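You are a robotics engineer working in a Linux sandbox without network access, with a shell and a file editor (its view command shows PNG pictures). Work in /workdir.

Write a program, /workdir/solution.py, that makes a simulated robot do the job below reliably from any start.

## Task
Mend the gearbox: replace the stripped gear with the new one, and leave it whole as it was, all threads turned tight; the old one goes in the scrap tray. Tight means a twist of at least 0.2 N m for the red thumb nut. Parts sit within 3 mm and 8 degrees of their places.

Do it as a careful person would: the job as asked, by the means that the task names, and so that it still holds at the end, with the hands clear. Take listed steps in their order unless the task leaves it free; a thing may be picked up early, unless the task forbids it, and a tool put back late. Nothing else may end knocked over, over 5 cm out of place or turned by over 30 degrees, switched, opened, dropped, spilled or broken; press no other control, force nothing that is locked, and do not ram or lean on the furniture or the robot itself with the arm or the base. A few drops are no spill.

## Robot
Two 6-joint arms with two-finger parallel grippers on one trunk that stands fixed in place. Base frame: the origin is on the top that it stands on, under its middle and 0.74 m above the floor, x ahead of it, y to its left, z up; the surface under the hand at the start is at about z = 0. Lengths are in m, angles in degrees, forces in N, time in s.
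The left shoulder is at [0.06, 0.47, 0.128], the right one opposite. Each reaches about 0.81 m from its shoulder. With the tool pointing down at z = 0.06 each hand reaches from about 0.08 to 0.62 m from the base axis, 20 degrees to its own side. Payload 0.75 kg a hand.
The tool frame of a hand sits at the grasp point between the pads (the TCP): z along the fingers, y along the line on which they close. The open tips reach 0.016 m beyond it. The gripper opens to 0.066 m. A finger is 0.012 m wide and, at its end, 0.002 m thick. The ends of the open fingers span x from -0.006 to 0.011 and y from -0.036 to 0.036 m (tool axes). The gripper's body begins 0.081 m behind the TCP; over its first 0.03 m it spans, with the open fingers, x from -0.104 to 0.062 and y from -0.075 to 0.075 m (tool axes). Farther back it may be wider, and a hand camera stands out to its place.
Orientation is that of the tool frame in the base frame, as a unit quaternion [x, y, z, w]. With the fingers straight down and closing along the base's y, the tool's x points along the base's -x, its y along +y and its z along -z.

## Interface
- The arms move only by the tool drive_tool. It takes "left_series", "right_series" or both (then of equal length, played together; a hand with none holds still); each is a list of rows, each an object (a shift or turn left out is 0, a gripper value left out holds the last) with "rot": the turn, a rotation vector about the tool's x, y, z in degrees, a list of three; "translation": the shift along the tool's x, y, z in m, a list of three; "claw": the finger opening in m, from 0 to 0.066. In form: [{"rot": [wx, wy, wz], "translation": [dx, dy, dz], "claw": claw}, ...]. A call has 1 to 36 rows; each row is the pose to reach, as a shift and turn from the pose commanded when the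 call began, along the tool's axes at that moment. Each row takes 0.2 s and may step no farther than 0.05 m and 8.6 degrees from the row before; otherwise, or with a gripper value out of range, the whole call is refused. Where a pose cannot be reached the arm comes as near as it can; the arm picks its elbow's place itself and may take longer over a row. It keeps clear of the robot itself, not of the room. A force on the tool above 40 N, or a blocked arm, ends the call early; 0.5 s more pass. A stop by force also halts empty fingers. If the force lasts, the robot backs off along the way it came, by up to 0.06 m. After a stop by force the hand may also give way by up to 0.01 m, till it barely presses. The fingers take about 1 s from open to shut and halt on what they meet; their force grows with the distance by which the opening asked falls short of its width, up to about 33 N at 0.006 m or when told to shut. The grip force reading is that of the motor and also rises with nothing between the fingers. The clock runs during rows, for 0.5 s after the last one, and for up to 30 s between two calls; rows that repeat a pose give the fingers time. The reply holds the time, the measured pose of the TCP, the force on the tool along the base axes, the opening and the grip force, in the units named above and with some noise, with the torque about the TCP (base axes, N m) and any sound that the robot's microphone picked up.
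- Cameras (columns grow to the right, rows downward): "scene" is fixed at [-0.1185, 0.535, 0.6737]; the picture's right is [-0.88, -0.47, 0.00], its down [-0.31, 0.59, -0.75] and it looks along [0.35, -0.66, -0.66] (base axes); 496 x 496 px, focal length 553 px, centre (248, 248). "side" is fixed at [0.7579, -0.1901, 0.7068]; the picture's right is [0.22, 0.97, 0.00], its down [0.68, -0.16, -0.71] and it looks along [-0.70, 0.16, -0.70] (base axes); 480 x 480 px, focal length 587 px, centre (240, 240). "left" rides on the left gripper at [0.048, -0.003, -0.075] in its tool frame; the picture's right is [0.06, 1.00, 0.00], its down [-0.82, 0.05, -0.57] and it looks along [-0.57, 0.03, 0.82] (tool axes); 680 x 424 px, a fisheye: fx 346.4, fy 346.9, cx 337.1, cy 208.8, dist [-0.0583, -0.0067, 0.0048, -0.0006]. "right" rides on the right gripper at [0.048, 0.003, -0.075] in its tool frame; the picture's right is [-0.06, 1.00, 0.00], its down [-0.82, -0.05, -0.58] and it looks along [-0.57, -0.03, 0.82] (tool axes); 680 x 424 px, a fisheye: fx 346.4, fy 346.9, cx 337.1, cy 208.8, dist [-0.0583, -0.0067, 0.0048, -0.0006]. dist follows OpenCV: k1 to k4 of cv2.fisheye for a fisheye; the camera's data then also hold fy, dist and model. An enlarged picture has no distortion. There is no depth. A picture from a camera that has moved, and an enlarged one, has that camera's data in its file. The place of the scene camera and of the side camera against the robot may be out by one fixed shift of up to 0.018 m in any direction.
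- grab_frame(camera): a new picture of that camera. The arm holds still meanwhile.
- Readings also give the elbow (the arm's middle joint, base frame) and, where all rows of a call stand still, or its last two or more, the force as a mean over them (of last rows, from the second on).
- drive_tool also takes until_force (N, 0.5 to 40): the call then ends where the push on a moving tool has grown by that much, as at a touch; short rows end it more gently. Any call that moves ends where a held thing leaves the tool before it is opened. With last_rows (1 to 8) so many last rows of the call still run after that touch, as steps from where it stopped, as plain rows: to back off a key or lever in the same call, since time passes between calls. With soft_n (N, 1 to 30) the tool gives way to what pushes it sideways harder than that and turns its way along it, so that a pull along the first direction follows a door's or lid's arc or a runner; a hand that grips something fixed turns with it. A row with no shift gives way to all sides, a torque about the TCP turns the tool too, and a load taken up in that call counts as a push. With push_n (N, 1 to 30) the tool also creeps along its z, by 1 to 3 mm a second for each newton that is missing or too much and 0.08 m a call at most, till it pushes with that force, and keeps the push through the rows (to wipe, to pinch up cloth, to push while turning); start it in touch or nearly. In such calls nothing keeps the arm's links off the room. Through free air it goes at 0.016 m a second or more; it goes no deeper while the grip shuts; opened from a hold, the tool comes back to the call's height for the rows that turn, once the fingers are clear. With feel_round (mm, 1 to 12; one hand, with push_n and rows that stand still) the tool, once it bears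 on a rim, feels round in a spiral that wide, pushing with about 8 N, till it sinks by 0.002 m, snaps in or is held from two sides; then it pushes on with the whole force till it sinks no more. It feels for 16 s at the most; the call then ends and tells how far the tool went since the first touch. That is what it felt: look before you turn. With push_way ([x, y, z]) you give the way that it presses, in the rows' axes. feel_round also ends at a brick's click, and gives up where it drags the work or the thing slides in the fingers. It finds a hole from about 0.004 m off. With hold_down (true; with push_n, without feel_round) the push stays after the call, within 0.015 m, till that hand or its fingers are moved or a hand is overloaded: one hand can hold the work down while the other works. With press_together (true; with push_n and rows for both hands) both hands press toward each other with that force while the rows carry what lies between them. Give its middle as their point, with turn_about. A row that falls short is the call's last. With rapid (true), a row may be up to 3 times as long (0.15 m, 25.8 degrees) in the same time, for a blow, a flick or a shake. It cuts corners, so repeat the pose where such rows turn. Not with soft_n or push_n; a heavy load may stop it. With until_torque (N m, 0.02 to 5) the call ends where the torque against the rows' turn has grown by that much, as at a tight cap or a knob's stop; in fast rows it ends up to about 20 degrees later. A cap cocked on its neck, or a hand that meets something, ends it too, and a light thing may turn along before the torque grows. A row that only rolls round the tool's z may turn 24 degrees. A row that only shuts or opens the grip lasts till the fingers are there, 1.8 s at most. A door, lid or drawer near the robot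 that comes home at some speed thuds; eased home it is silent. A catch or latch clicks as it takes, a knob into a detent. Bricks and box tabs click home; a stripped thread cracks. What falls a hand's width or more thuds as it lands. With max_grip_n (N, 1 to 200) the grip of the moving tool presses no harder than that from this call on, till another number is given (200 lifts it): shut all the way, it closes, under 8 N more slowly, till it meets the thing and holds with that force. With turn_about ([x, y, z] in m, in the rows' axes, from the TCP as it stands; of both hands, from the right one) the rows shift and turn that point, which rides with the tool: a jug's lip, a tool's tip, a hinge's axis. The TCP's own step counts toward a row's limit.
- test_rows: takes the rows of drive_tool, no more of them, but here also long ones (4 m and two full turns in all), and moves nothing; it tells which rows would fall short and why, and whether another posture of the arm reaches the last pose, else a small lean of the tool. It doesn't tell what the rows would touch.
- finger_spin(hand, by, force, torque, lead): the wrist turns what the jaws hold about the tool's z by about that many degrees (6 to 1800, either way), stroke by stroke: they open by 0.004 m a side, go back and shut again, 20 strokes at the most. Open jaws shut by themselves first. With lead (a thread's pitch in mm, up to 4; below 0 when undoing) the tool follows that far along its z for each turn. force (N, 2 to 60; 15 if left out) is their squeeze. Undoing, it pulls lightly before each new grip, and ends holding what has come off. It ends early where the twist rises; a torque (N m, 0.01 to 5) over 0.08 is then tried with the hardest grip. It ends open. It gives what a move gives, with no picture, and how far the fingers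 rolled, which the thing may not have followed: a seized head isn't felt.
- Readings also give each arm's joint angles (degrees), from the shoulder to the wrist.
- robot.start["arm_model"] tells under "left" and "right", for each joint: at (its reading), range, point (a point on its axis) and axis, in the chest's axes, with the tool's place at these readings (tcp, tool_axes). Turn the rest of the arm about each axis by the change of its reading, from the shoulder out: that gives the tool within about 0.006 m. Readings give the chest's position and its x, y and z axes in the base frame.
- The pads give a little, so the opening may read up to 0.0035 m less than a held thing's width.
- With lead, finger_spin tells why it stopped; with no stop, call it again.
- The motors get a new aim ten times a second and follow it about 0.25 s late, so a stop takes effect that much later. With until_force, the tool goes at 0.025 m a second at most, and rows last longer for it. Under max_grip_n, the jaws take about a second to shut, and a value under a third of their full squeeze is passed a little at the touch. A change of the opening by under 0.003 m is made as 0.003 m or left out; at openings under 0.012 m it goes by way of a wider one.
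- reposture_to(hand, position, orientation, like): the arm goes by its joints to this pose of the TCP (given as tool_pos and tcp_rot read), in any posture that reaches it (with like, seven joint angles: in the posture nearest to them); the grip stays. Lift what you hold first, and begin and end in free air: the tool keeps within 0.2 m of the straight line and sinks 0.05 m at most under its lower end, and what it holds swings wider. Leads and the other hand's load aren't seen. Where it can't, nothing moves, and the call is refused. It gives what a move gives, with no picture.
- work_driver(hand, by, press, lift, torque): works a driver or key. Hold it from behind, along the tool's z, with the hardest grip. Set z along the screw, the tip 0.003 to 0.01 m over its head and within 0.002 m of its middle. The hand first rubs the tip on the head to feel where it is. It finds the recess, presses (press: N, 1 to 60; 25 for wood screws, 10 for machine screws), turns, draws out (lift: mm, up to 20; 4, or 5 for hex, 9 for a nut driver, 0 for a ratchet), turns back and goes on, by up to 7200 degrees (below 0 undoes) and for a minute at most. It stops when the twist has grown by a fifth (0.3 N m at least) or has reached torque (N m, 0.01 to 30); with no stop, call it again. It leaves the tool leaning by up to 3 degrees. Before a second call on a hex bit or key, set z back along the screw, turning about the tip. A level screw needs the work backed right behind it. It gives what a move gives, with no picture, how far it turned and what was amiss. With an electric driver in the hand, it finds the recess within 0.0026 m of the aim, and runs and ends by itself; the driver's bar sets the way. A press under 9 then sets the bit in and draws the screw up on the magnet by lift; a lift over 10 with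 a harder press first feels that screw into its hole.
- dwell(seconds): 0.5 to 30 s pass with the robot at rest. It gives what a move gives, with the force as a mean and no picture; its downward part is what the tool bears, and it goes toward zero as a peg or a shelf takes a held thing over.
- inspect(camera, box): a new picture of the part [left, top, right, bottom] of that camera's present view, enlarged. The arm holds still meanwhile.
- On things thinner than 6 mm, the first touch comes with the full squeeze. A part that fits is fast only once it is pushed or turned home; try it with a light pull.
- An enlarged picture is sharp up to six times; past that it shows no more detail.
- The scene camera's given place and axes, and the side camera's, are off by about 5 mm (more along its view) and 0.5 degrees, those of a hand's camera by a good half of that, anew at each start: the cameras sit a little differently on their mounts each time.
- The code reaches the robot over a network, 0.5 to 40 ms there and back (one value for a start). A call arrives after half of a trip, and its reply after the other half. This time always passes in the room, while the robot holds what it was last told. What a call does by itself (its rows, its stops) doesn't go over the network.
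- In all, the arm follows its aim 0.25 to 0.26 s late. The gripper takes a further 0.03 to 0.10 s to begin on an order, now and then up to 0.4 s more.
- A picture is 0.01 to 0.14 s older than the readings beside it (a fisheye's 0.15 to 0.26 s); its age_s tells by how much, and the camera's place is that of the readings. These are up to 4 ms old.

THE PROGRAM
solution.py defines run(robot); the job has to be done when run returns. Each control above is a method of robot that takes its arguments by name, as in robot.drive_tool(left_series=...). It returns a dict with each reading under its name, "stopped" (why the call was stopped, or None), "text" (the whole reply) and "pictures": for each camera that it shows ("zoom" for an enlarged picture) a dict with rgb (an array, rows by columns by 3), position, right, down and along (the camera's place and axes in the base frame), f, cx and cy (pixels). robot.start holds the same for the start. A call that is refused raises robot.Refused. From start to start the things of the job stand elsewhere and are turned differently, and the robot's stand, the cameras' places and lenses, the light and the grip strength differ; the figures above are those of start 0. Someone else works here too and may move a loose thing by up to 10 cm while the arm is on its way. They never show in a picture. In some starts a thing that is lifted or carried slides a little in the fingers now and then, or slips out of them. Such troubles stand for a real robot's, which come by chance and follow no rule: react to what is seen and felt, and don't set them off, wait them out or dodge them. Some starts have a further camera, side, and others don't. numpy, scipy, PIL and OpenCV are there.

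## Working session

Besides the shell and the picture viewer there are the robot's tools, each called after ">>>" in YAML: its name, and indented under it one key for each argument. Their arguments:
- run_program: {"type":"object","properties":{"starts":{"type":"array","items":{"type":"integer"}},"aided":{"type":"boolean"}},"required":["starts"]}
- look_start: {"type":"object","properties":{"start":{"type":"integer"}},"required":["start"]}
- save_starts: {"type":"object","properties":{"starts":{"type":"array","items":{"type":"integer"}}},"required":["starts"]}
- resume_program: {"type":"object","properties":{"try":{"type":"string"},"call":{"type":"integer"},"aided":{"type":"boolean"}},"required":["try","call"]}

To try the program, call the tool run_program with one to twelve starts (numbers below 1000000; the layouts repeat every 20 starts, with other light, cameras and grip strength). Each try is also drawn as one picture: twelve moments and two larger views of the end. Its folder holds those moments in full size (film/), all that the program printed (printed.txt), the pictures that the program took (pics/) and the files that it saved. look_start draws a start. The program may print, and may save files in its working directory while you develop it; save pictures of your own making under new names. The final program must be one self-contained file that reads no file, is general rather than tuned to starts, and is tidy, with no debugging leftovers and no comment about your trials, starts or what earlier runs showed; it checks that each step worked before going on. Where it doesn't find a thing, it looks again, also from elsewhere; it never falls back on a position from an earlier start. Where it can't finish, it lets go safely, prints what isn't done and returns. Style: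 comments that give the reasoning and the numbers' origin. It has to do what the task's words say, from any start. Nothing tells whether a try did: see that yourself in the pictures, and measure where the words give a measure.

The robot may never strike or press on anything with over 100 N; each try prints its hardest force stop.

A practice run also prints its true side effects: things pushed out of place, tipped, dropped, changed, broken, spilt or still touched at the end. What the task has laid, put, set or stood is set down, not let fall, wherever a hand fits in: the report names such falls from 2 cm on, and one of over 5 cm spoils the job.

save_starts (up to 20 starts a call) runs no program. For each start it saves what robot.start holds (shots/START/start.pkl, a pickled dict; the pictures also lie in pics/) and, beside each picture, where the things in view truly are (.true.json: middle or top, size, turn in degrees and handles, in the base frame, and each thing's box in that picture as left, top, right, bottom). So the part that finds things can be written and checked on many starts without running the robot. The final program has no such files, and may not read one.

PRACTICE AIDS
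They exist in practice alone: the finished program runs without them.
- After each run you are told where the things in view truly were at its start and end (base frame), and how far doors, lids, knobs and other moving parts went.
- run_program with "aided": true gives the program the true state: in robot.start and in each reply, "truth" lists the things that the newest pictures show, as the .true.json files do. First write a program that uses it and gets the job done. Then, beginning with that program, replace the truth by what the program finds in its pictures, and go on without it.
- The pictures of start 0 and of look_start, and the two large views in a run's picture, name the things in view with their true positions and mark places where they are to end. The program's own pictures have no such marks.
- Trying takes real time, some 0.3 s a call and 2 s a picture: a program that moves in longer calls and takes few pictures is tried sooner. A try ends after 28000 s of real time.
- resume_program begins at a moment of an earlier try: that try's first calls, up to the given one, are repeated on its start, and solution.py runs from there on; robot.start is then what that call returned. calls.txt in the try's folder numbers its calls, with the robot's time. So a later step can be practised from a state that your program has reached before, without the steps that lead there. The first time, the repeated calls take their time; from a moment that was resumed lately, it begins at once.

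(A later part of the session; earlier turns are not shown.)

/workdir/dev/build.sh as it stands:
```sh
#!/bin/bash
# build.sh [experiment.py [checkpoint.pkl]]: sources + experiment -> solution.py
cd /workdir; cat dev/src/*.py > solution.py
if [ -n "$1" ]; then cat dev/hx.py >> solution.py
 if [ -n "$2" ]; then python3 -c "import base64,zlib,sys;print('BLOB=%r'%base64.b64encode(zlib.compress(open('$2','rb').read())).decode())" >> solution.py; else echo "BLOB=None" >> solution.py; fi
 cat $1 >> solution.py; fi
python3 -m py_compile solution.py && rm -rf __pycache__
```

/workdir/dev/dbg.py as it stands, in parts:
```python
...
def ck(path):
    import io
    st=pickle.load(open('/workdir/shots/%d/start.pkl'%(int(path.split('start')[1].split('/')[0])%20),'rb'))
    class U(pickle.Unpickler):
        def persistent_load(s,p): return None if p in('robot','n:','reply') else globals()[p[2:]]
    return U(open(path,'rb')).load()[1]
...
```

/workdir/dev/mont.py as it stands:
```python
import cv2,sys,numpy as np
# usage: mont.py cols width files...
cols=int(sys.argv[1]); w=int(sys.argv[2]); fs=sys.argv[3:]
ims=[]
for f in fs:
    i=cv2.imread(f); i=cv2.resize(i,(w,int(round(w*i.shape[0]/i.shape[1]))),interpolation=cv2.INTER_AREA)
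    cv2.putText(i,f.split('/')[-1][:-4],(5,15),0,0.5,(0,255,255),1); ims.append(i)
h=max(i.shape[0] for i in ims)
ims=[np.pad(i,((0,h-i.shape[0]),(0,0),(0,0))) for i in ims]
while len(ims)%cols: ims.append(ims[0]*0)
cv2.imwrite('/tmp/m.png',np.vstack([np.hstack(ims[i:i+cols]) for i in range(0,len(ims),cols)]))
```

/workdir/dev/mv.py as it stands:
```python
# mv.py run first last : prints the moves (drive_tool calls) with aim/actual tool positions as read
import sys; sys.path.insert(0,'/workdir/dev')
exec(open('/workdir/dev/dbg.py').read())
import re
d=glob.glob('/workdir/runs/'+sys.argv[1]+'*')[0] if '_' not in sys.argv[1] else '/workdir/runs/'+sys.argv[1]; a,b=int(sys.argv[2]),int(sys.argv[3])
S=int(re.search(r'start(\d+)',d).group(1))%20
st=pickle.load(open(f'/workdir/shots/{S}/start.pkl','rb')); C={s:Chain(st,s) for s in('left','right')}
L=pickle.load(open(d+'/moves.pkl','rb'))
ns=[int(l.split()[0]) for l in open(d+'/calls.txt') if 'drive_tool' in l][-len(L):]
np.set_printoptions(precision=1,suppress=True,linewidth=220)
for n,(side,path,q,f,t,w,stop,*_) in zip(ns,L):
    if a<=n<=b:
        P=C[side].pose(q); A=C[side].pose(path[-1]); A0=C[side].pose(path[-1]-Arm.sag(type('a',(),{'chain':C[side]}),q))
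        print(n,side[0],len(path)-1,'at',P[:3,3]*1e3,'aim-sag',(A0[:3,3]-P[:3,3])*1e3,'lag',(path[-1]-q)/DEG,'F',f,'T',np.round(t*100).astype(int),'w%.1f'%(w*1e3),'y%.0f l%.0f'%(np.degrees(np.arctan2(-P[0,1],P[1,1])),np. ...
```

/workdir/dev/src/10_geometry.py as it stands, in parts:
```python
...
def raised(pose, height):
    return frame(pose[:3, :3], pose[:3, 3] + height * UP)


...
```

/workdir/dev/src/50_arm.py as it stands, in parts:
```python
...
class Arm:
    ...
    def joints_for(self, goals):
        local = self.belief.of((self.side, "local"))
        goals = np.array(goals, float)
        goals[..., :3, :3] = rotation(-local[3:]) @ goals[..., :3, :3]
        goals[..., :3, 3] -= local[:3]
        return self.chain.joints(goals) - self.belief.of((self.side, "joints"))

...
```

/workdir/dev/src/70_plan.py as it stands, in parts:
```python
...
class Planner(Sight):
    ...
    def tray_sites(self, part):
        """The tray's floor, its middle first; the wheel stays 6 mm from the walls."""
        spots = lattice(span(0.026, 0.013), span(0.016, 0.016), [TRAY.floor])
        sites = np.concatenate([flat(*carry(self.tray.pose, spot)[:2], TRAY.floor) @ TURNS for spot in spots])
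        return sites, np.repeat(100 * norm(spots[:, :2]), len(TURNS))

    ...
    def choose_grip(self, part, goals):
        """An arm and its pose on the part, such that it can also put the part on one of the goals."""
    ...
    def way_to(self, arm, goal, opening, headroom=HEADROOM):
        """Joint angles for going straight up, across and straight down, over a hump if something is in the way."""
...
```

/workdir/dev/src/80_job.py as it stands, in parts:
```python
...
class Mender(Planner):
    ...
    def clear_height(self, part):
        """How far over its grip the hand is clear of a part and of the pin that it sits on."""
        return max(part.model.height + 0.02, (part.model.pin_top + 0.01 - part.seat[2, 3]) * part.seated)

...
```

>>> run_program:
  starts: [21,27,29,30,31,32,35,36]

```text
start 21: the program ran to its end; ended at 1188 s after 513 calls; force stops 0; side effects: none; picture: runs/031_start21/film.png
truly, at the start (base frame, m): new gear middle [0.083, -0.117, 0.011], turned 14.0 degrees; middle gear middle [0.15, 0.048, 0.042], turned -90.0 degrees; output gear middle [0.15, 0.012, 0.053], turned -90.0 degrees; bearing bridge middle [0.15, 0.05, 0.07], turned -90.0 degrees; red thumb nut middle [0.15, 0.134, 0.081], turned -90.0 degrees; red thumb nut middle [0.15, -0.034, 0.081], turned -90.0 degrees; stripped gear middle [0.15, 0.084, 0.031], turned -90.0 degrees; scrap tray top [0.093, 0.277, 0.004], turned -73.0 degrees; parts bin middle [0.4, -0.5, 0.043], turned -88.0 degrees; hex bolt middle [0.388, -0.466, 0.009], turned -90.0 degrees; hex bolt middle [0.41, -0.466, 0.009], turned -86.0 degrees; hex bolt middle [0.369, -0.53, 0.009], turned -87.0 degrees; hex bolt middle [0.476, -0.464, 0.009], turned -89.0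 degrees; limit switch middle [0.325, 0.56, 0.013], turned -93.0 degrees; parts bin middle [0.4, 0.6, 0.043], turned -92.0 degrees; scrap tray middle [0.093, 0.277, 0.015], turned -73.0 degrees
truly, at the end (base frame, m): new gear middle [0.15, 0.084, 0.031], turned -81.0 degrees; middle gear middle [0.15, 0.048, 0.042], turned 134.0 degrees; output gear middle [0.15, 0.012, 0.053], turned -99.0 degrees; bearing bridge middle [0.15, 0.05, 0.069], turned -91.0 degrees; red thumb nut middle [0.151, 0.134, 0.081], turned -171.0 degrees; red thumb nut middle [0.149, -0.034, 0.081], turned -130.0 degrees; stripped gear middle [0.093, 0.278, 0.015], turned -68.0 degrees; scrap tray top [0.093, 0.277, 0.004], turned -73.0 degrees; hex bolt middle [0.388, -0.466, 0.009], turned -90.0 degrees; parts bin middle [0.4, -0.5, 0.043], turned -88.0 degrees; hex bolt middle [0.369, -0.53, 0.009], turned -87.0 degrees; hex bolt middle [0.41, -0.466, 0.009], turned -86.0 degrees; parts bin middle [0.4, 0.6, 0.043], turned -92.0 degrees; hex bolt middle [0.476, -0.464, 0.009], turned -89.0 degrees; limit switch middle [0.327, 0.645, 0.013], turned -90.0 degrees; scrap tray middle [0.093, 0.277, 0.015], turned -73.0 degrees
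[224] TROUBLE there is no free way for the left hand
[224] TROUBLE there is no free way for the left hand
[239] TROUBLE there is no free way for the left hand
[239] TROUBLE there is no free way for the left hand
[291] TROUBLE there is no free way for the left hand
[291] TROUBLE there is no free way for the left hand
[291] TROUBLE there is no free way for the left hand
[291] TROUBLE there is no free way for the left hand
[303] TROUBLE the middle gear needs another grip
DONE
cpu 41

start 27: the program ran to its end; ended at 1210 s after 517 calls; force stops 0; side effects: none; picture: runs/031_start27/film.png
truly, at the start (base frame, m): new gear middle [0.088, -0.306, 0.011], turned 105.0 degrees; middle gear middle [0.15, -0.052, 0.042], turned -90.0 degrees; output gear middle [0.15, -0.088, 0.053], turned -90.0 degrees; bearing bridge middle [0.15, -0.05, 0.07], turned -90.0 degrees; red thumb nut middle [0.15, 0.034, 0.081], turned -90.0 degrees; red thumb nut middle [0.15, -0.134, 0.081], turned -90.0 degrees; stripped gear middle [0.15, -0.016, 0.031], turned -90.0 degrees; scrap tray top [0.131, 0.163, 0.004], turned -76.0 degrees; leaflet middle [0.375, -0.102, 0.133], turned -85.0 degrees; gearbox case middle [0.181, -0.05, 0.05], turned -90.0 degrees; scrap tray middle [0.131, 0.163, 0.015], turned -76.0 degrees; parts bin middle [0.4, -0.6, 0.043], turned -88.0 degrees; hex bolt middle [0.369, -0.63, 0.009], turned -87.0 degrees
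truly, at the end (base frame, m): new gear middle [0.15, -0.015, 0.031], turned -20.0 degrees; middle gear middle [0.15, -0.051, 0.042], turned -83.0 degrees; output gear middle [0.15, -0.087, 0.053], turned -170.0 degrees; bearing bridge middle [0.151, -0.049, 0.069], turned -90.0 degrees; red thumb nut middle [0.15, 0.034, 0.081], turned 84.0 degrees; red thumb nut middle [0.15, -0.134, 0.081], turned -121.0 degrees; stripped gear middle [0.131, 0.161, 0.015], turned 135.0 degrees; scrap tray top [0.131, 0.163, 0.004], turned -76.0 degrees; limit switch middle [0.384, 0.459, 0.013], turned -94.0 degrees; parts bin middle [0.4, 0.5, 0.043], turned -92.0 degrees; parts bin middle [0.4, -0.6, 0.043], turned -88.0 degrees; hex bolt middle [0.369, -0.63, 0.009], turned -87.0 degrees; limit switch middle [0.472, 0.455, 0.013], turned -89.0 degrees; leaflet middle [0.375, -0.102, 0.133], turned -85.0 degrees; scrap tray middle [0.131, 0.163, 0.015], turned -76.0 degrees
DONE
cpu 40

start 29: the program ran to its end; ended at 956 s after 462 calls; force stops 0; side effects: none; picture: runs/031_start29/film.png
truly, at the start (base frame, m): new gear middle [0.186, -0.323, 0.011], turned 93.0 degrees; middle gear middle [0.2, -0.102, 0.042], turned -90.0 degrees; output gear middle [0.2, -0.138, 0.053], turned -90.0 degrees; bearing bridge middle [0.2, -0.1, 0.07], turned -90.0 degrees; red thumb nut middle [0.2, -0.016, 0.081], turned -90.0 degrees; red thumb nut middle [0.2, -0.184, 0.081], turned -90.0 degrees; stripped gear middle [0.2, -0.066, 0.031], turned -90.0 degrees; scrap tray top [0.175, 0.174, 0.004], turned -93.0 degrees; limit switch middle [0.378, 0.495, 0.013], turned -90.0 degrees; limit switch middle [0.375, 0.41, 0.013], turned -93.0 degrees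; leaflet middle [0.451, -0.12, 0.133], turned -94.0 degrees; parts bin middle [0.45, 0.45, 0.043], turned -92.0 degrees; limit switch middle [0.434, 0.409, 0.013], turned -94.0 degrees; gearbox case middle [0.231, -0.1, 0.05], turned -90.0 degrees; limit switch middle [0.522, 0.405, 0.013], turned -89.0 degrees; scrap tray middle [0.175, 0.174, 0.015], turned -93.0 degrees
truly, at the end (base frame, m): new gear middle [0.2, -0.066, 0.031], turned 119.0 degrees; middle gear middle [0.2, -0.102, 0.042], turned -91.0 degrees; output gear middle [0.2, -0.138, 0.053], turned -91.0 degrees; bearing bridge middle [0.2, -0.1, 0.069], turned -90.0 degrees; red thumb nut middle [0.201, -0.016, 0.081], turned -166.0 degrees; red thumb nut middle [0.199, -0.184, 0.081], turned -115.0 degrees; stripped gear middle [0.176, 0.173, 0.015], turned 157.0 degrees; scrap tray top [0.175, 0.174, 0.004], turned -93.0 degrees; limit switch middle [0.375, 0.41, 0.013], turned -93.0 degrees; limit switch middle [0.378, 0.495, 0.013], turned -90.0 degrees; limit switch middle [0.434, 0.409, 0.013], turned -94.0 degrees; parts bin middle [0.45, 0.45, 0.043], turned -92.0 degrees; limit switch middle [0.522, 0.405, 0.013], turned -89.0 degrees; parts bin middle [0.45, -0.65, 0.043], turned -88.0 degrees; scrap tray middle [0.175, 0.174, 0.015], turned -93.0 degrees; leaflet middle [0.451, -0.12, 0.133], turned -94.0 degrees
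DONE
cpu 39

start 30: the program ran to its end; ended at 964 s after 459 calls; force stops 0; side effects: none; picture: runs/031_start30/film.png
truly, at the start (base frame, m): new gear middle [0.391, -0.213, 0.011], turned 148.0 degrees; middle gear middle [0.35, -0.052, 0.042], turned -90.0 degrees; output gear middle [0.35, -0.088, 0.053], turned -90.0 degrees; bearing bridge middle [0.35, -0.05, 0.07], turned -90.0 degrees; red thumb nut middle [0.35, 0.034, 0.081], turned -90.0 degrees; red thumb nut middle [0.35, -0.134, 0.081], turned -90.0 degrees; stripped gear middle [0.35, -0.016, 0.031], turned -90.0 degrees; scrap tray top [0.306, 0.227, 0.004], turned -72.0 degrees; gearbox case middle [0.381, -0.05, 0.05], turned -90.0 degrees; scrap tray middle [0.306, 0.227, 0.015], turned -72.0 degrees; leaflet middle [0.605, -0.066, 0.133], turned -90.0 degrees
truly, at the end (base frame, m): new gear middle [0.35, -0.016, 0.031], turned 165.0 degrees; middle gear middle [0.35, -0.052, 0.042], turned -98.0 degrees; output gear middle [0.35, -0.088, 0.053], turned -83.0 degrees; bearing bridge middle [0.35, -0.05, 0.069], turned -91.0 degrees; red thumb nut middle [0.351, 0.034, 0.081], turned -121.0 degrees; red thumb nut middle [0.349, -0.134, 0.081], turned -128.0 degrees; stripped gear middle [0.311, 0.231, 0.015], turned 122.0 degrees; scrap tray top [0.306, 0.227, 0.004], turned -72.0 degrees; scrap tray middle [0.306, 0.227, 0.015], turned -72.0 degrees; hex bolt middle [0.588, -0.566, 0.009], turned -90.0 degrees; hex bolt middle [0.569, -0.63, 0.009], turned -87.0 degrees; parts bin middle [0.6, 0.5, 0.043], turned -92.0 degrees; hex bolt middle [0.61, -0.566, 0.009], turned -86.0 degrees; parts bin middle [0.6, -0.6, 0.043], turned -88.0 degrees
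DONE
cpu 41

start 31: the program ran to its end; ended at 1348 s after 531 calls; force stops 0; side effects: none; picture: runs/031_start31/film.png
truly, at the start (base frame, m): new gear middle [0.184, -0.276, 0.011], turned -41.0 degrees; middle gear middle [0.15, -0.052, 0.042], turned -90.0 degrees; output gear middle [0.15, -0.088, 0.053], turned -90.0 degrees; bearing bridge middle [0.15, -0.05, 0.07], turned -90.0 degrees; red thumb nut middle [0.15, 0.034, 0.081], turned -90.0 degrees; red thumb nut middle [0.15, -0.134, 0.081], turned -90.0 degrees; stripped gear middle [0.15, -0.016, 0.031], turned -90.0 degrees; scrap tray top [0.094, 0.231, 0.004], turned -59.0 degrees; leaflet middle [0.386, 0.006, 0.133], turned -93.0 degrees; gearbox case middle [0.181, -0.05, 0.05], turned -90.0 degrees; scrap tray middle [0.094, 0.231, 0.015], turned -59.0 degrees
truly, at the end (base frame, m): new gear middle [0.15, -0.016, 0.031], turned -166.0 degrees; middle gear middle [0.15, -0.052, 0.042], turned -98.0 degrees; output gear middle [0.15, -0.088, 0.053], turned -106.0 degrees; bearing bridge middle [0.15, -0.049, 0.069], turned -90.0 degrees; red thumb nut middle [0.151, 0.034, 0.081], turned -124.0 degrees; red thumb nut middle [0.149, -0.134, 0.081], turned -113.0 degrees; stripped gear middle [0.097, 0.234, 0.015], turned -140.0 degrees; scrap tray top [0.094, 0.231, 0.004], turned -59.0 degrees; limit switch middle [0.327, 0.545, 0.013], turned -90.0 degrees; parts bin middle [0.4, 0.5, 0.043], turned -92.0 degrees; parts bin middle [0.4, -0.6, 0.043], turned -88.0 degrees; hex bolt middle [0.369, -0.63, 0.009], turned -87.0 degrees; scrap tray middle [0.094, 0.231, 0.015], turned -59.0 degrees
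DONE
cpu 38

start 32: the program ran to its end; ended at 720 s after 282 calls; force stops 0; side effects: rg bridge is still touched; picture: runs/031_start32/film.png
truly, at the start (base frame, m): new gear middle [0.12, -0.255, 0.011], turned 164.0 degrees; middle gear middle [0.1, -0.102, 0.042], turned -90.0 degrees; output gear middle [0.1, -0.138, 0.053], turned -90.0 degrees; bearing bridge middle [0.1, -0.1, 0.07], turned -90.0 degrees; red thumb nut middle [0.1, -0.016, 0.081], turned -90.0 degrees; red thumb nut middle [0.1, -0.184, 0.081], turned -90.0 degrees; stripped gear middle [0.1, -0.066, 0.031], turned -90.0 degrees; scrap tray top [0.182, 0.135, 0.004], turned -96.0 degrees; parts bin middle [0.35, 0.45, 0.043], turned -92.0 degrees; limit switch middle [0.421, 0.406, 0.013], turned -89.0 degrees; limit switch middle [0.334, 0.41, 0.013], turned -94.0 degrees; limit switch middle [0.277, 0.495, 0.013], turned -90.0 degrees; limit switch middle [0.275, 0.41, 0.013], turned -93.0 degrees; leaflet middle [0.36, -0.117, 0.133], turned -91.0 degrees; gearbox case middle [0.131, -0.1, 0.05], turned -90.0 degrees; scrap tray middle [0.182, 0.135, 0.015], turned -96.0 degrees
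truly, at the end (base frame, m): new gear middle [0.12, -0.255, 0.011], turned 164.0 degrees; middle gear middle [0.1, -0.102, 0.042], turned -90.0 degrees; output gear middle [0.1, -0.138, 0.053], turned -90.0 degrees; bearing bridge middle [0.321, -0.417, 0.022], turned 150.0 degrees; red thumb nut middle [0.08, 0.08, 0.008], turned -50.0 degrees; red thumb nut middle [0.199, -0.278, 0.008], turned -35.0 degrees; stripped gear middle [0.1, -0.066, 0.031], turned -90.0 degrees; scrap tray top [0.182, 0.135, 0.004], turned -96.0 degrees; hex bolt middle [0.338, -0.616, 0.009], turned -90.0 degrees; limit switch middle [0.277, 0.495, 0.013], turned -90.0 degrees; parts bin middle [0.35, 0.45, 0.043], turned -92.0 degrees; leaflet middle [0.36, -0.117, 0.133], turned -91.0 degrees; parts bin middle [0.35, -0.65, 0.043], turned -88.0 degrees; gearbox case middle [0.131, -0.1, 0.05], turned -90.0 degrees; scrap tray middle [0.182, 0.135, 0.015], turned -96.0 degrees
[240] TROUBLE the right hand could not reach
[246] TROUBLE the right hand could not reach
[252] TROUBLE the right hand could not reach
[258] TROUBLE the right hand could not reach
[264] TROUBLE the right hand could not reach
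[270] TROUBLE the right hand could not reach
[276] TROUBLE the right hand could not reach
[282] TROUBLE the right hand could not reach
GAVE UP take the bridge off
cpu 30

start 35: the program ran to its end; ended at 977 s after 496 calls; force stops 0; side effects: none; picture: runs/031_start35/film.png
truly, at the start (base frame, m): new gear middle [0.326, -0.243, 0.011], turned 85.0 degrees; middle gear middle [0.3, 0.048, 0.042], turned -90.0 degrees; output gear middle [0.3, 0.012, 0.053], turned -90.0 degrees; bearing bridge middle [0.3, 0.05, 0.07], turned -90.0 degrees; red thumb nut middle [0.3, 0.134, 0.081], turned -90.0 degrees; red thumb nut middle [0.3, -0.034, 0.081], turned -90.0 degrees; stripped gear middle [0.3, 0.084, 0.031], turned -90.0 degrees; scrap tray top [0.218, 0.332, 0.004], turned -59.0 degrees; gearbox case middle [0.331, 0.05, 0.05], turned -90.0 degrees; scrap tray middle [0.218, 0.332, 0.015], turned -59.0 degrees; leaflet middle [0.531, 0.028, 0.133], turned -91.0 degrees
truly, at the end (base frame, m): new gear middle [0.3, 0.084, 0.031], turned -54.0 degrees; middle gear middle [0.3, 0.048, 0.042], turned -75.0 degrees; output gear middle [0.3, 0.012, 0.053], turned -83.0 degrees; bearing bridge middle [0.3, 0.05, 0.069], turned -91.0 degrees; red thumb nut middle [0.301, 0.134, 0.081], turned -180.0 degrees; red thumb nut middle [0.299, -0.034, 0.081], turned -115.0 degrees; stripped gear middle [0.217, 0.332, 0.015], turned -76.0 degrees; scrap tray top [0.218, 0.332, 0.004], turned -59.0 degrees; scrap tray middle [0.218, 0.332, 0.015], turned -59.0 degrees; limit switch middle [0.475, 0.56, 0.013], turned -93.0 degrees; hex bolt middle [0.519, -0.53, 0.009], turned -87.0 degrees; hex bolt middle [0.538, -0.466, 0.009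], turned -90.0 degrees; parts bin middle [0.55, -0.5, 0.043], turned -88.0 degrees; limit switch middle [0.477, 0.645, 0.013], turned -90.0 degrees; hex bolt middle [0.56, -0.466, 0.009], turned -86.0 degrees; parts bin middle [0.55, 0.6, 0.043], turned -92.0 degrees
DONE
cpu 42

start 36: the program ran to its end; ended at 1005 s after 519 calls; force stops 0; side effects: none; picture: runs/031_start36/film.png
truly, at the start (base frame, m): new gear middle [0.135, -0.064, 0.011], turned 120.0 degrees; middle gear middle [0.25, -0.002, 0.042], turned -90.0 degrees; output gear middle [0.25, -0.038, 0.053], turned -90.0 degrees; bearing bridge middle [0.25, 0.0, 0.07], turned -90.0 degrees; red thumb nut middle [0.25, 0.084, 0.081], turned -90.0 degrees; red thumb nut middle [0.25, -0.084, 0.081], turned -90.0 degrees; stripped gear middle [0.25, 0.034, 0.031], turned -90.0 degrees; scrap tray top [0.258, 0.302, 0.004], turned -73.0 degrees; leaflet middle [0.515, -0.076, 0.133], turned -90.0 degrees; gearbox case middle [0.281, 0.0, 0.05], turned -90.0 degrees; scrap tray middle [0.258, 0.302, 0.015], turned -73.0 degrees; limit switch middle [0.425, 0.51, 0.013], turned -93.0 degrees; parts bin middle [0.5, 0.55, 0.043], turned -92.0 degrees; limit switch middle [0.428, 0.595, 0.013], turned -90.0 degrees
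truly, at the end (base frame, m): new gear middle [0.25, 0.034, 0.031], turned 46.0 degrees; middle gear middle [0.25, -0.002, 0.042], turned -106.0 degrees; output gear middle [0.25, -0.038, 0.053], turned -98.0 degrees; bearing bridge middle [0.25, 0.0, 0.069], turned -91.0 degrees; red thumb nut middle [0.251, 0.084, 0.081], turned -105.0 degrees; red thumb nut middle [0.25, -0.084, 0.081], turned -69.0 degrees; stripped gear middle [0.256, 0.303, 0.015], turned -60.0 degrees; scrap tray top [0.258, 0.302, 0.004], turned -73.0 degrees; scrap tray middle [0.258, 0.302, 0.015], turned -73.0 degrees; hex bolt middle [0.487, -0.517, 0.009], turned -90.0 degrees; parts bin middle [0.5, -0.55, 0.043], turned -88.0 degrees; hex bolt middle [0.51, -0.516, 0.009], turned -86.0 degrees; parts bin middle [0.5, 0.55, 0.043], turned -92.0 degrees; hex bolt middle [0.576, -0.514, 0.009], turned -89.0 degrees
DONE
cpu 41
```

```bash
cd /workdir; grep -n -B8 -A8 -m1 TROUBLE runs/031_start32/log.txt | cut -c1-150; python3 dev/mv.py 031_start32 230 246 | cut -c1-200; sed -n 238,241p runs/031_start32/calls.txt | cut -c1-600; grep -h discover runs/031*/log.txt | cut -c1-200
```

```text
50-[223 626]    part second nut 0.93 [-0.2  0.8  0.7] z 0.7
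51-     v223 right [(0.87, 46), (0.93, 90)]
52-[223 626] CK 03 call 223 t 626.2
53-[223 626] take bridge None
54-[227 636]    part bridge 0.88 [ 0.4 -0.1  0.2] z 65.2
55-     v227 right [(0.96, 311), (0.88, 92)]
56-[234 648] set_down bridge right
57-[239 662]    load bridge 0.87 [ 0.3 -0.8  0.1] tilt 0.2 w 29.3
58:[240 664] TROUBLE the right hand could not reach
59-     v239 right [(0.87, 54), (0.0, 0), (0.0, 0)]
60-[240 664] set_down bridge right
61-[245 670]    load bridge 0.95 [-0.7 -0.4  1. ] tilt 0.2 w 29.3
62-[246 672] TROUBLE the right hand could not reach
63-     v245 right [(0.95, 62), (0.0, 0), (0.0, 0)]
64-[246 672] set_down bridge right
65-[251 678]    load bridge 0.94 [-0.4  0.   0.4] tilt 0.6 w 29.3
66-[252 680] TROUBLE the right hand could not reach
230 r 3 at [ 101.9 -173.9   91.4] aim-sag [0.7 4.4 5. ] lag [ 0.  -0.7 -0.9  0.5 -0.1 -0.5] F [ 0.9 -0.6 -2.8] T [-16  17   7] w41.9 y-91 l36 
231 r 6 at [ 102.3 -172.9   81.4] aim-sag [ 0.6 -1.4 -6.4] lag [-0.2  0.4  0.1  1.2 -0.6 -1.2] F [ 0.1 -1.2  3.9] T [-17   6  15] w41.9 y-91 l36 
232 r 2 at [ 101.5 -172.5   81.8] aim-sag [ 0.7  0.8 -0.4] lag [ 0.1 -0.4 -0.3 -0.3 -0.4  0.3] F [ 0.3  1.2 -0.1] T [ 32 -15 -15] w29.3 y-91 l36 
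233 r 9 at [ 101.2 -173.    92.6] aim-sag [-0.3  3.7  6.4] lag [ 0.  -1.1 -0.9  0.6  0.2 -0.6] F [ 0.5  2.6 -6.4] T [12 -8 -6] w29.3 y-91 l35 
234 r 8 at [ 100.5 -172.   116.1] aim-sag [-0.3  2.6  6. ] lag [-0.1 -1.2 -0.7  0.7  0.  -0.8] F [ 0.7  1.7 -7.3] T [ 17  -3 -12] w29.3 y-91 l35 
235 r 1 at [  99.6 -172.2  127.7] aim-sag [0.9 2.7 6. ] lag [-0.1 -1.  -1.   0.1  0.3 -0. ] F [ 0.4  2.  -6.8] T [13 -9 -9] w29.3 y-91 l35 
236 r 36 at [ 166.2 -273.5  245.5] aim-sag [ 1.  -2.3 -1.1] lag [-0.2 -0.8  0.  -0.3  0.1 -0.4] F [1.3 6.3 1.3] T [28 -1  3] w29.3 y49 l13 
237 r 20 at [ 234.3 -365.9   66.2] aim-sag [-0.1 -0.9 -2.1] lag [ 0.1  0.2 -0.2 -0.1  0.1 -0.1] F [0.4 0.2 4.3] T [ -7   6 -11] w29.3 y149 l33 
240 r 6 at [ 233.4 -367.5   34.5] aim-sag [ -0.4  -1.4 -11.8] lag [ 0.3  2.8  0.5 -2.2 -2.   3.1] F [-1.4  1.3  4.6] T [-18   4 -15] w29.3 y150 l33 could not reach
241 r 6 at [ 233.3 -363.3  121.2] aim-sag [ 0.6 -0.4  5.5] lag [-0.4 -2.  -0.6  0.2  0.3 -0.7] F [ 0.6  1.6 -6.4] T [16 -6 13] w29.3 y150 l33 
243 r 7 at [ 233.1 -365.9   67.3] aim-sag [ 0.5 -1.7 -2.4] lag [-0.   0.2 -0.1 -0.5 -0.   0.2] F [-0.3  0.6  4.6] T [-18  10 -16] w29.3 y150 l33 
246 r 6 at [ 233.9 -365.5   34.6] aim-sag [ -0.4  -3.4 -10.7] lag [ 0.1  2.2  0.8 -2.2 -1.7  3.1] F [-0.9  0.8  3.9] T [-16   5 -14] w29.3 y150 l33 could not reach
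238 662.1 s dwell
239 662.1 s grab_frame
240 664.0 s drive_tool
241 666.3 s drive_tool
[21 25]    discover [(np.float64(0.73), 337), (np.float64(0.97), 531), (np.float64(0.62), 233), (np.float64(0.98), 362), (np.float64(0.62), 280), (np.float64(0.87), 483), (np.float64(0.46), 251), (np.
[21 25]    discover []
[20 22]    discover [(np.float64(0.88), 476), (np.float64(0.62), 295), (0.0, 0), (0.0, 0), (0.0, 0), (0.0, 0), (np.float64(0.63), 264), (np.float64(0.89), 391)]
[20 22]    discover [(0.0, 0), (0.0, 0), (0.0, 0), (0.0, 0)]
[20 23]    discover [(np.float64(0.84), 386), (np.float64(0.44), 219), (np.float64(0.93), 454), (np.float64(0.61), 277)]
[20 23]    discover []
[20 21]    discover [(np.float64(0.89), 404), (np.float64(0.65), 199), (np.float64(0.6), 208), (np.float64(0.9), 383), (np.float64(0.6), 208), (np.float64(0.91), 384)]
[20 22]    discover [(np.float64(0.6), 278), (np.float64(0.87), 474), (np.float64(0.98), 334), (np.float64(0.68), 234)]
[20 22]    discover []
[20 22]    discover []
[21 24]    discover [(np.float64(0.81), 352), (np.float64(0.47), 251), (np.float64(0.81), 351), (np.float64(0.47), 251), (np.float64(0.09), 36), (np.float64(0.04), 16), (np.float64(0.1), 41), (np.floa
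[21 24]    discover []
[21 24]    discover [(0.0, 0), (0.0, 0), (0.0, 0), (0.0, 0)]
[20 22]    discover [(np.float64(0.93), 384), (np.float64(0.79), 212), (np.float64(0.88), 345), (np.float64(0.76), 188), (0.0, 0), (np.float64(0.03), 7), (0.0, 0), (np.float64(0.02), 8)]
[20 21]    discover [(np.float64(0.9), 370), (np.float64(0.5), 219), (np.float64(0.44), 96), (np.float64(0.98), 187), (np.float64(0.52), 195), (np.float64(0.9), 342)]
```

```bash
cd /workdir; sed -n '/CK 04/,/CK 09/p' runs/031_start21/log.txt | grep -v "^     v" | cut -c1-150
```

```text
[194 511] CK 04 call 194 t 511.0
[194 511] take output gear None
[198 518]    part output gear 0.79 [ 0.2 -0.2  0.1] z 42.1
[198 518]       on pin [ 0.2 -0.2 -0. ]
[204 529] set_down output gear left
[208 538]    load output gear 0.95 [0.6 0.1 0.1] tilt 0.1 w 19.9
[211 543]    lowered -1.0 [ 0.6 -0.6 17.2]
[215 548]    part output gear 0.93 [-0.1  0.3 -0.5] z -0.5
[215 548] CK 05 call 215 t 547.6
[215 548] take middle gear None
[219 556]    part middle gear 0.8 [ 0.2  0.5 -0.9] z 30.1
[219 556]       on pin [0.1 0.3 0. ]
[224 567] set_down middle gear left
[224 567] TROUBLE there is no free way for the left hand
[224 567] set_down middle gear left
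[224 567] TROUBLE there is no free way for the left hand
[224 567] set_down middle gear left
[228 575]    load middle gear 0.32 [ 0.5 -0.6 -1.9] tilt 0.8 w 19.6
[228 575]    load middle gear 0.32 [ 0.5 -0.6 -1.9] tilt 0.8 w 19.6
[235 590]    lowered -2.4 [ 4.  -4.4 15.9]
[239 594]    part middle gear 0.91 [-1.2 -0.3 -1.5] z -1.5
[239 594] CK 06 call 239 t 594.2
[239 594] take stripped gear None
[239 594] TROUBLE there is no free way for the left hand
[239 594] take stripped gear None
[239 594] TROUBLE there is no free way for the left hand
[239 594] take stripped gear None
[244 606]    part stripped gear 0.67 [ 0.1  0.2 -1.1] z 18.9
[244 606]       on pin [ 0.2  0.2 -1.3]
[249 617] set_down stripped gear left
[253 623]    load stripped gear 0.69 [ 0.2  0.3 -0.9] tilt 0.4 w 19.6
[253 623]    part scrap tray 1.0 [ 1.1 -0.8 -0.5] z -0.5
[256 628]    lowered -0.1 [ 2.   2.9 27. ]
[260 633]    part stripped gear 0.76 [ 0.  -0.2  0.1] z 4.1
[260 633] CK 07 call 260 t 632.6
[260 633] take new gear None
[265 646]    part new gear 0.93 [2.  1.5 0.6] z 0.6
[268 651] put_on new gear right
[272 658]    load new gear 0.85 [-0.1 -0.2  0.4] tilt 0.4 w 19.6
[275 664]    caught -10.8 [0.4 2.3 4.2] True
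[279 673]    lowered 15.7 [ 1.6 -2.  20.7]
[283 678]    part new gear 0.73 [-0.1  0.6  0.4] z 20.4
[283 678]       on pin [-0.1  0.6  0.4]
[283 678] CK 08 call 283 t 677.7
[283 678] take middle gear None
[287 688]    part middle gear 0.91 [-0.1  0.2 -0.3] z -1.8
[291 694] put_on middle gear left
[291 694] TROUBLE there is no free way for the left hand
[291 694] put_on middle gear left
[291 694] TROUBLE there is no free way for the left hand
[291 694] put_on middle gear left
[291 694] TROUBLE there is no free way for the left hand
[291 694] put_on middle gear left
[291 694] TROUBLE there is no free way for the left hand
[291 694] put_on middle gear left
[291 694] set_down middle gear left
[295 703]    load middle gear 0.94 [0.4 0.3 0. ] tilt 0.2 w 19.6
[299 709]    lowered -1.5 [-4.7  0.9 22.8]
[303 713]    part middle gear 0.92 [ 0.1 -0.3 -1.4] z -1.4
[303 713] TROUBLE the middle gear needs another grip
[303 713] take middle gear None
[307 718]    part middle gear 0.92 [-0.1  0.3 -0.3] z -1.6
[310 723] put_on middle gear left
[314 731]    load middle gear 0.93 [-0.  -1.1 -0. ] tilt 0.2 w 19.6
[320 740]    caught -10.3 [ 0.2 -2.2  3.5] True
[323 746]    lowered -0.2 [ 0.5  0.  12.7]
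[327 750]    part middle gear 0.83 [ 0.4 -0.3 -0.6] z 30.4
[327 750]       on pin [ 0.4 -0.2 -0.5]
[327 750] CK 09 call 327 t 750.4
```

```bash
cd /workdir; python3 dev/mv.py 031_start21 269 281 | cut -c1-200; grep -h lowered runs/031*/log.txt | awk '{printf "%s ", $4}'; echo; grep -h caught runs/031*/log.txt | awk '{printf "%s ", $4}'; python3 dev/mont.py 2 680 runs/031_start21/v228.jpg runs/031_start21/v272.jpg runs/031_start21/v283.jpg runs/031_start21/v219.jpg
```

```text
269 r 7 at [  93.  -115.   134.9] aim-sag [-0.3  0.8  9.2] lag [ 0.1 -2.3 -0.8  0.   0.5  0.3] F [ 0.8  0.7 -4.9] T [25 -2 -6] w19.6 y22 l25 
270 r 18 at [152.7  73.9 114.3] aim-sag [ -2.3   0.2 -12.4] lag [ 0.3 -0.1 -0.5 -0.1  0.1  0.4] F [1.4 0.8 4. ] T [-27   3   8] w19.6 y-68 l25 
273 r 5 at [153.3  74.9 105.4] aim-sag [ -2.1  -0.8 -12.6] lag [ 0.3 -0.4  0.2 -0.3 -0.5  0.4] F [0.3 1.5 4.5] T [-24  11   6] w19.6 y-68 l25 
274 r 3 at [153.5  74.6 104.4] aim-sag [-1.1 -0.   7.2] lag [ 0.2 -2.5  0.3 -0.1 -0.6  0.2] F [ 2.   5.9 -2.2] T [-1 -6  3] w19.6 y-68 l24 
275 r 10 at [154.1  74.9  91.6] aim-sag [ -0.1  -2.  -13.3] lag [-0.  -0.3  0.1 -0.  -0.3  0.2] F [0.4 2.3 4.2] T [-21  14   3] w19.6 y-68 l25 
276 r 15 at [153.9  75.5  62.1] aim-sag [ -0.9  -3.5 -27.6] lag [ 0.2  1.2  0.2 -0.5 -0.8 -0.7] F [ 1.  -5.3 23.8] T [-138   16   11] w19.6 y-69 l26 
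277 r 4 at [153.8  75.4  62. ] aim-sag [ -2.5  -0.2 -11.8] lag [ 0.3  0.  -0.8 -0.4  0.4  0.1] F [ -2.1 -11.1   2. ] T [ 18  -3 -14] w19.6 y-68 l25 
278 r 6 at [153.9  75.6  61.9] aim-sag [ -2.4  -3.3 -20.9] lag [ 0.2  0.5  0.2 -0.2 -0.5 -0.5] F [ 1.  -1.5 15.1] T [-96  27   6] w19.6 y-68 l25 
279 r 8 at [153.9  75.6  62. ] aim-sag [ -2.2  -3.5 -25.1] lag [ 0.3  0.9  0.3 -0.5 -0.8 -0.6] F [ 1.6 -2.  20.7] T [-134    7    1] w19.6 y-69 l26 
280 r 2 at [153.9  75.5  62. ] aim-sag [-1.   0.8 -0.6] lag [ 0.1 -1.3 -0.4  0.  -0.1  0.1] F [-2.1 -5.  -2.9] T [16 -9 -6] w31.5 y-69 l26 
281 r 12 at [152.8  75.4 123.6] aim-sag [ 0.7  1.5 16.4] lag [ 0.1 -2.9 -0.8 -0.5  0.   0.6] F [-0.2  0.2 -5.3] T [26 -7 -5] w31.5 y-68 l25 
-0.2 0.1 -0.6 -1.0 -2.4 -0.1 15.7 -1.5 -0.2 0.3 0.6 0.2 -0.4 0.6 0.0 1.0 0.3 0.3 -0.6 -0.2 -0.5 -0.4 0.6 -0.3 -0.1 -0.7 -0.2 0.5 -0.4 -0.0 0.2 -0.0 -0.6 -0.1 -0.1 0.3 -0.1 0.3 -0.2 0.4 -0.9 -0.0 -0.5 -0.2 -0.4 -0.3 -0.0 -0.0 -0.3 0.2 0.2 0.8 -0.4 -0.4 -0.9 0.2 0.0 0.2 0.6 -0.4 0.0 0.4 0.2 -0.0 -0.0 0.8 -0.4 -0.6 -0.1 -0.4 -0.3 -0.0 0.3 -0.1 0.3 0.3 -0.2 0.3 -0.2 -1.3 -0.3 -0.3 -0.5 -0.2 -0.2 0.0 -0.1 
-10.8 -10.3 -10.3 -10.6 -10.9 -10.8 -9.7 -10.0 -11.7 -10.2 -11.6 -10.6 -10.4 -9.4 -11.4 -10.6 -11.8 -10.1 -11.4 -8.5 -10.9 -10.1 -9.3 -10.1 -10.0 -11.0 -9.5 -10.7 -12.0 -10.4 -8.7 -12.7 -8.9 -10.0 -9.4 -6.5 -3.1 -10.9 -10.6 -9.9 -11.7 -10.4 -10.9 
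```

View /tmp/m.png

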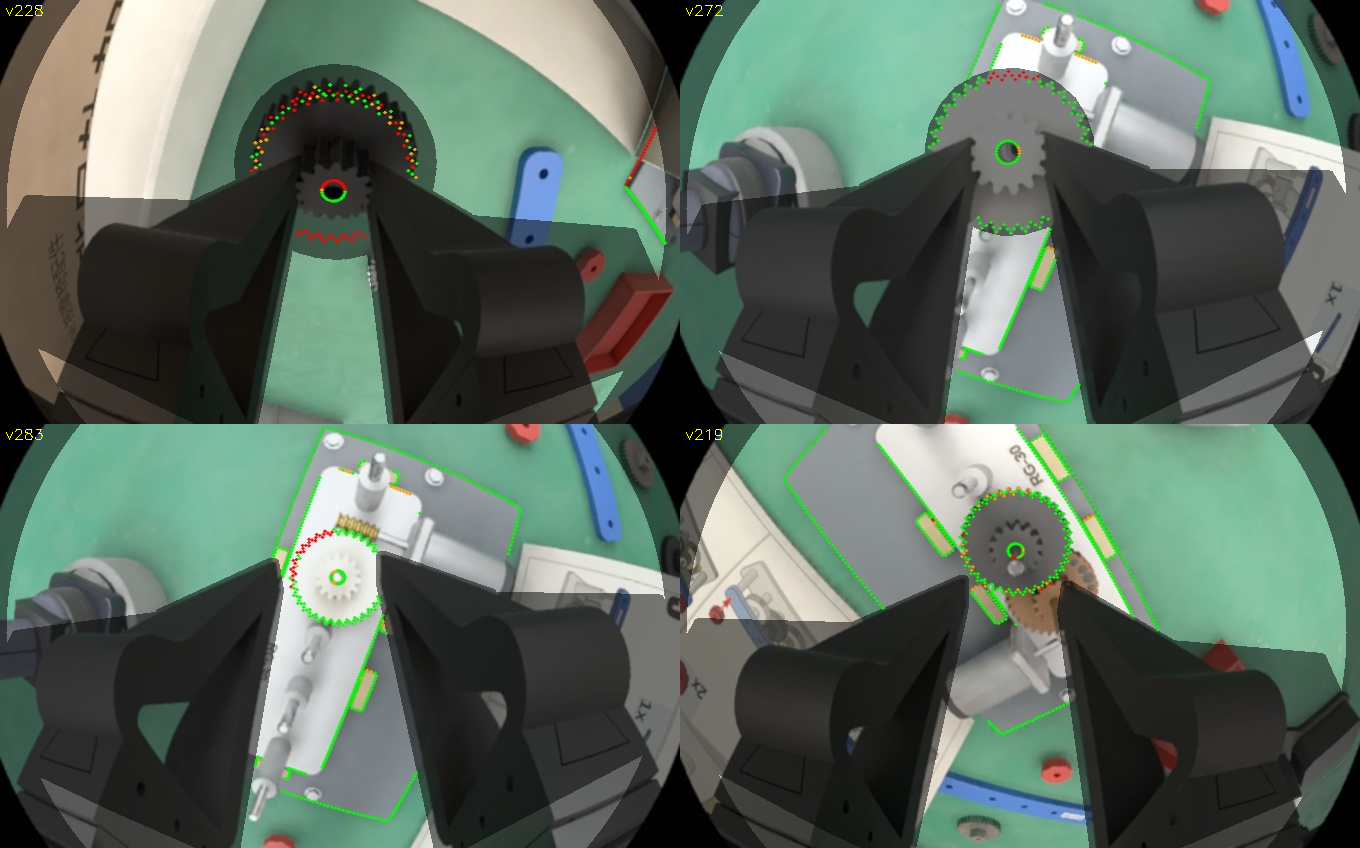

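```bash
cd /workdir; cat > /tmp/a.py <<'E'
exec(open('/workdir/dev/dbg.py').read())
M=ck('runs/031_start21/ck_06.pkl')
arm,tool=M.choose_grip(M.old,M.tray_sites(M.old)); goal=raised(tool,M.clear_height(M.old))
print(arm.side,np.degrees(arm.q),np.degrees(arm.joints_for(goal)),arm.tool[:3,3],goal[:3,3])
oc=M.is_clear
def ic(points,room,bodies):
    r=oc(points,room,bodies)
    if not r: print('  blocked',[oc(points,room,[b]) for b in bodies],oc(points,room,[]),points[0])
    return r
M.is_clear=ic
oa=arm.chain.allows
def al(q,l=0):
    r=oa(q,l)
    if not r: print('  not allowed',np.degrees(q))
    return r
arm.chain.allows=al
try: M.way_to(arm,goal,0.031)
except Trouble as t: print(t)
print(np.degrees(arm.chain.low),np.degrees(arm.chain.high))
E
python3 /tmp/a.py; cp runs/031_start21/map.png /tmp/m.png
```

```text
left [ 27.4319  22.3261  91.1243   3.9115  63.6278 137.127 ] [ 74.1566   9.5306  99.623    2.2072  71.6258 117.0505] [0.4623 0.2424 0.0621] [0.1574 0.0853 0.1134]
  blocked [False, False, False, False, False, False, False, False, False, False, False] False [0.4615 0.214  0.1113]
  blocked [False, False, False, False, False, False, False, False, False, False, False] False [0.4615 0.214  0.128 ]
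  blocked [False, False, False, False, False, False, False, False, False, False, False] False [0.4615 0.214  0.1446]
  blocked [False, False, False, False, False, False, False, False, False, False, False] False [0.4615 0.214  0.1613]
  blocked [False, False, False, False, False, False, False, False, False, False, False] False [0.4615 0.214  0.178 ]
  blocked [False, False, False, False, False, False, False, False, False, False, False] False [0.4615 0.214  0.1113]
  blocked [False, False, False, False, False, False, False, False, False, False, False] False [0.4615 0.214  0.128 ]
  blocked [False, False, False, False, False, False, False, False, False, False, False] False [0.4615 0.214  0.1446]
  blocked [False, False, False, False, False, False, False, False, False, False, False] False [0.4615 0.214  0.1613]
  blocked [False, False, False, False, False, False, False, False, False, False, False] False [0.4615 0.214  0.178 ]
there is no free way for the left hand
[-171. -100.    6. -171.   15. -171.] [ 75.  66. 174. 171. 122. 171.]
```

View /tmp/m.png

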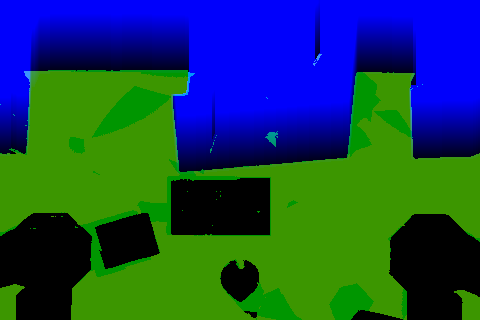

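```bash
cd /workdir; cat > /tmp/x.py <<'E'
def run(robot):
    import time
    for dz in (0.02,0.045):
        R=Rotation.from_quat(robot.start['right_tcp_rot']).as_matrix()
        v=R.T@np.array([0,0,-dz])
        t=time.time(); r=robot.test_rows(right_series=[{'translation':list(v/2)},{'translation':list(v)}]); print(time.time()-t,{k:v for k,v in r.items() if k!='pictures'})
    print(robot.start['right_joint angles'],robot.start['right_elbow'])
    r=robot.drive_tool(right_series=[{'translation':list(v/2)},{'translation':list(v)}]); print(r['text'])
E
dev/build.sh /tmp/x.py
```

```text
(no output)
```

>>> resume_program:
  try: "runs/031_start32"
  call: 239

```text
start 32: the program ran to its end; ended at 663 s after 3 calls; force stops 0; side effects: rg bridge is still touched; picture: runs/032_start32/film.png
truly, at the start (base frame, m): new gear middle [0.12, -0.255, 0.011], turned 164.0 degrees; middle gear middle [0.1, -0.102, 0.042], turned -90.0 degrees; output gear middle [0.1, -0.138, 0.053], turned -90.0 degrees; bearing bridge middle [0.1, -0.1, 0.07], turned -90.0 degrees; red thumb nut middle [0.1, -0.016, 0.081], turned -90.0 degrees; red thumb nut middle [0.1, -0.184, 0.081], turned -90.0 degrees; stripped gear middle [0.1, -0.066, 0.031], turned -90.0 degrees; scrap tray top [0.182, 0.135, 0.004], turned -96.0 degrees; parts bin middle [0.35, 0.45, 0.043], turned -92.0 degrees; limit switch middle [0.421, 0.406, 0.013], turned -89.0 degrees; limit switch middle [0.334, 0.41, 0.013], turned -94.0 degrees; limit switch middle [0.277, 0.495, 0.013], turned -90.0 degrees; limit switch middle [0.275, 0.41, 0.013], turned -93.0 degrees; leaflet middle [0.36, -0.117, 0.133], turned -91.0 degrees; gearbox case middle [0.131, -0.1, 0.05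], turned -90.0 degrees; scrap tray middle [0.182, 0.135, 0.015], turned -96.0 degrees
truly, at the end (base frame, m): new gear middle [0.12, -0.255, 0.011], turned 164.0 degrees; middle gear middle [0.1, -0.102, 0.042], turned -90.0 degrees; output gear middle [0.1, -0.138, 0.053], turned -90.0 degrees; bearing bridge middle [0.301, -0.398, 0.024], turned 150.0 degrees; red thumb nut middle [0.08, 0.08, 0.008], turned -50.0 degrees; red thumb nut middle [0.199, -0.278, 0.008], turned -35.0 degrees; stripped gear middle [0.1, -0.066, 0.031], turned -90.0 degrees; scrap tray top [0.182, 0.135, 0.004], turned -96.0 degrees; limit switch middle [0.275, 0.41, 0.013], turned -93.0 degrees; limit switch middle [0.277, 0.495, 0.013], turned -90.0 degrees; parts bin middle [0.35, 0.45, 0.043], turned -92.0 degrees; limit switch middle [0.334, 0.41, 0.013], turned -94.0 degrees; hex bolt middle [0.338, -0.616, 0.009], turned -90.0 degrees; leaflet middle [0.36, -0.117, 0.133], turned -91.0 degrees; limit switch middle [0.421, 0.406, 0.013], turned -89.0 degrees; gearbox case middle [0.131, -0.1, 0.05], turned -90.0 degrees
0.19910573959350586 {'stopped': None, 'text': 'every row is in reach', 'every row is in reach': ''}
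0.19841694831848145 {'stopped': None, 'text': "right hand would fall short: row 2 (row 2: the arm would meet the robot's body; short by 0.011 m and 0.0 degrees; no clear posture reaches the last pose from here; it does with the tool turned by [-13.0, -5.0, -6.0] degrees about the base axes)", 'right hand would fall short': "row 2 (row 2: the arm would meet the robot's body; short by 0.011 m and 0.0 degrees; no clear posture reaches the last pose from here; it does with the tool turned by [-13.0, -5.0, -6.0] degrees about the base axes)"}
[63.2, -20.2, 0.0, 151.1, -39.7, 58.7, -62.2] [0.039, -0.513, 0.43]
clock: 663.1
left_tool_pos: [0.2526, 0.4362, 0.2609]
left_tcp_rot: [-0.017, 1.0, -0.025, 0.0]
left_force: [-0.2, 0.3, 0.0]
left_torque: [-0.01, 0.04, -0.02]
left_width: 0.0381
left_gripper_force: 0.2
left_joint angles: [7.1, -30.8, 0.0, 112.4, 2.8, 98.2, 9.4]
left_elbow: [-0.042, 0.4829, 0.416]
right_tool_pos: [0.235, -0.3657, 0.0343]
right_tcp_rot: [0.925, -0.251, 0.275, 0.076]
right_force: [-0.2, 1.3, 4.6]
right_torque: [-0.14, 0.07, -0.13]
right_width: 0.0293
right_gripper_force: 32.8
right_joint angles: [63.2, -13.2, 0.0, 154.0, -44.5, 51.3, -54.2]
right_elbow: [0.0549, -0.479, 0.4339]
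right hand out of reach, approached as far as the arm can: row 2 (row 2: the arm would meet the robot's body; short by 0.011 m and 0.0 degrees)
right joints allow a turn about the tool's z of: [0.0, -30.0]
chest position: [-0.0001, 0.0001, 0.128]
chest axes: [[1.0, 0.0, 0.0], [0.0, 1.0, 0.0], [0.0, 0.0, 1.0]]
```

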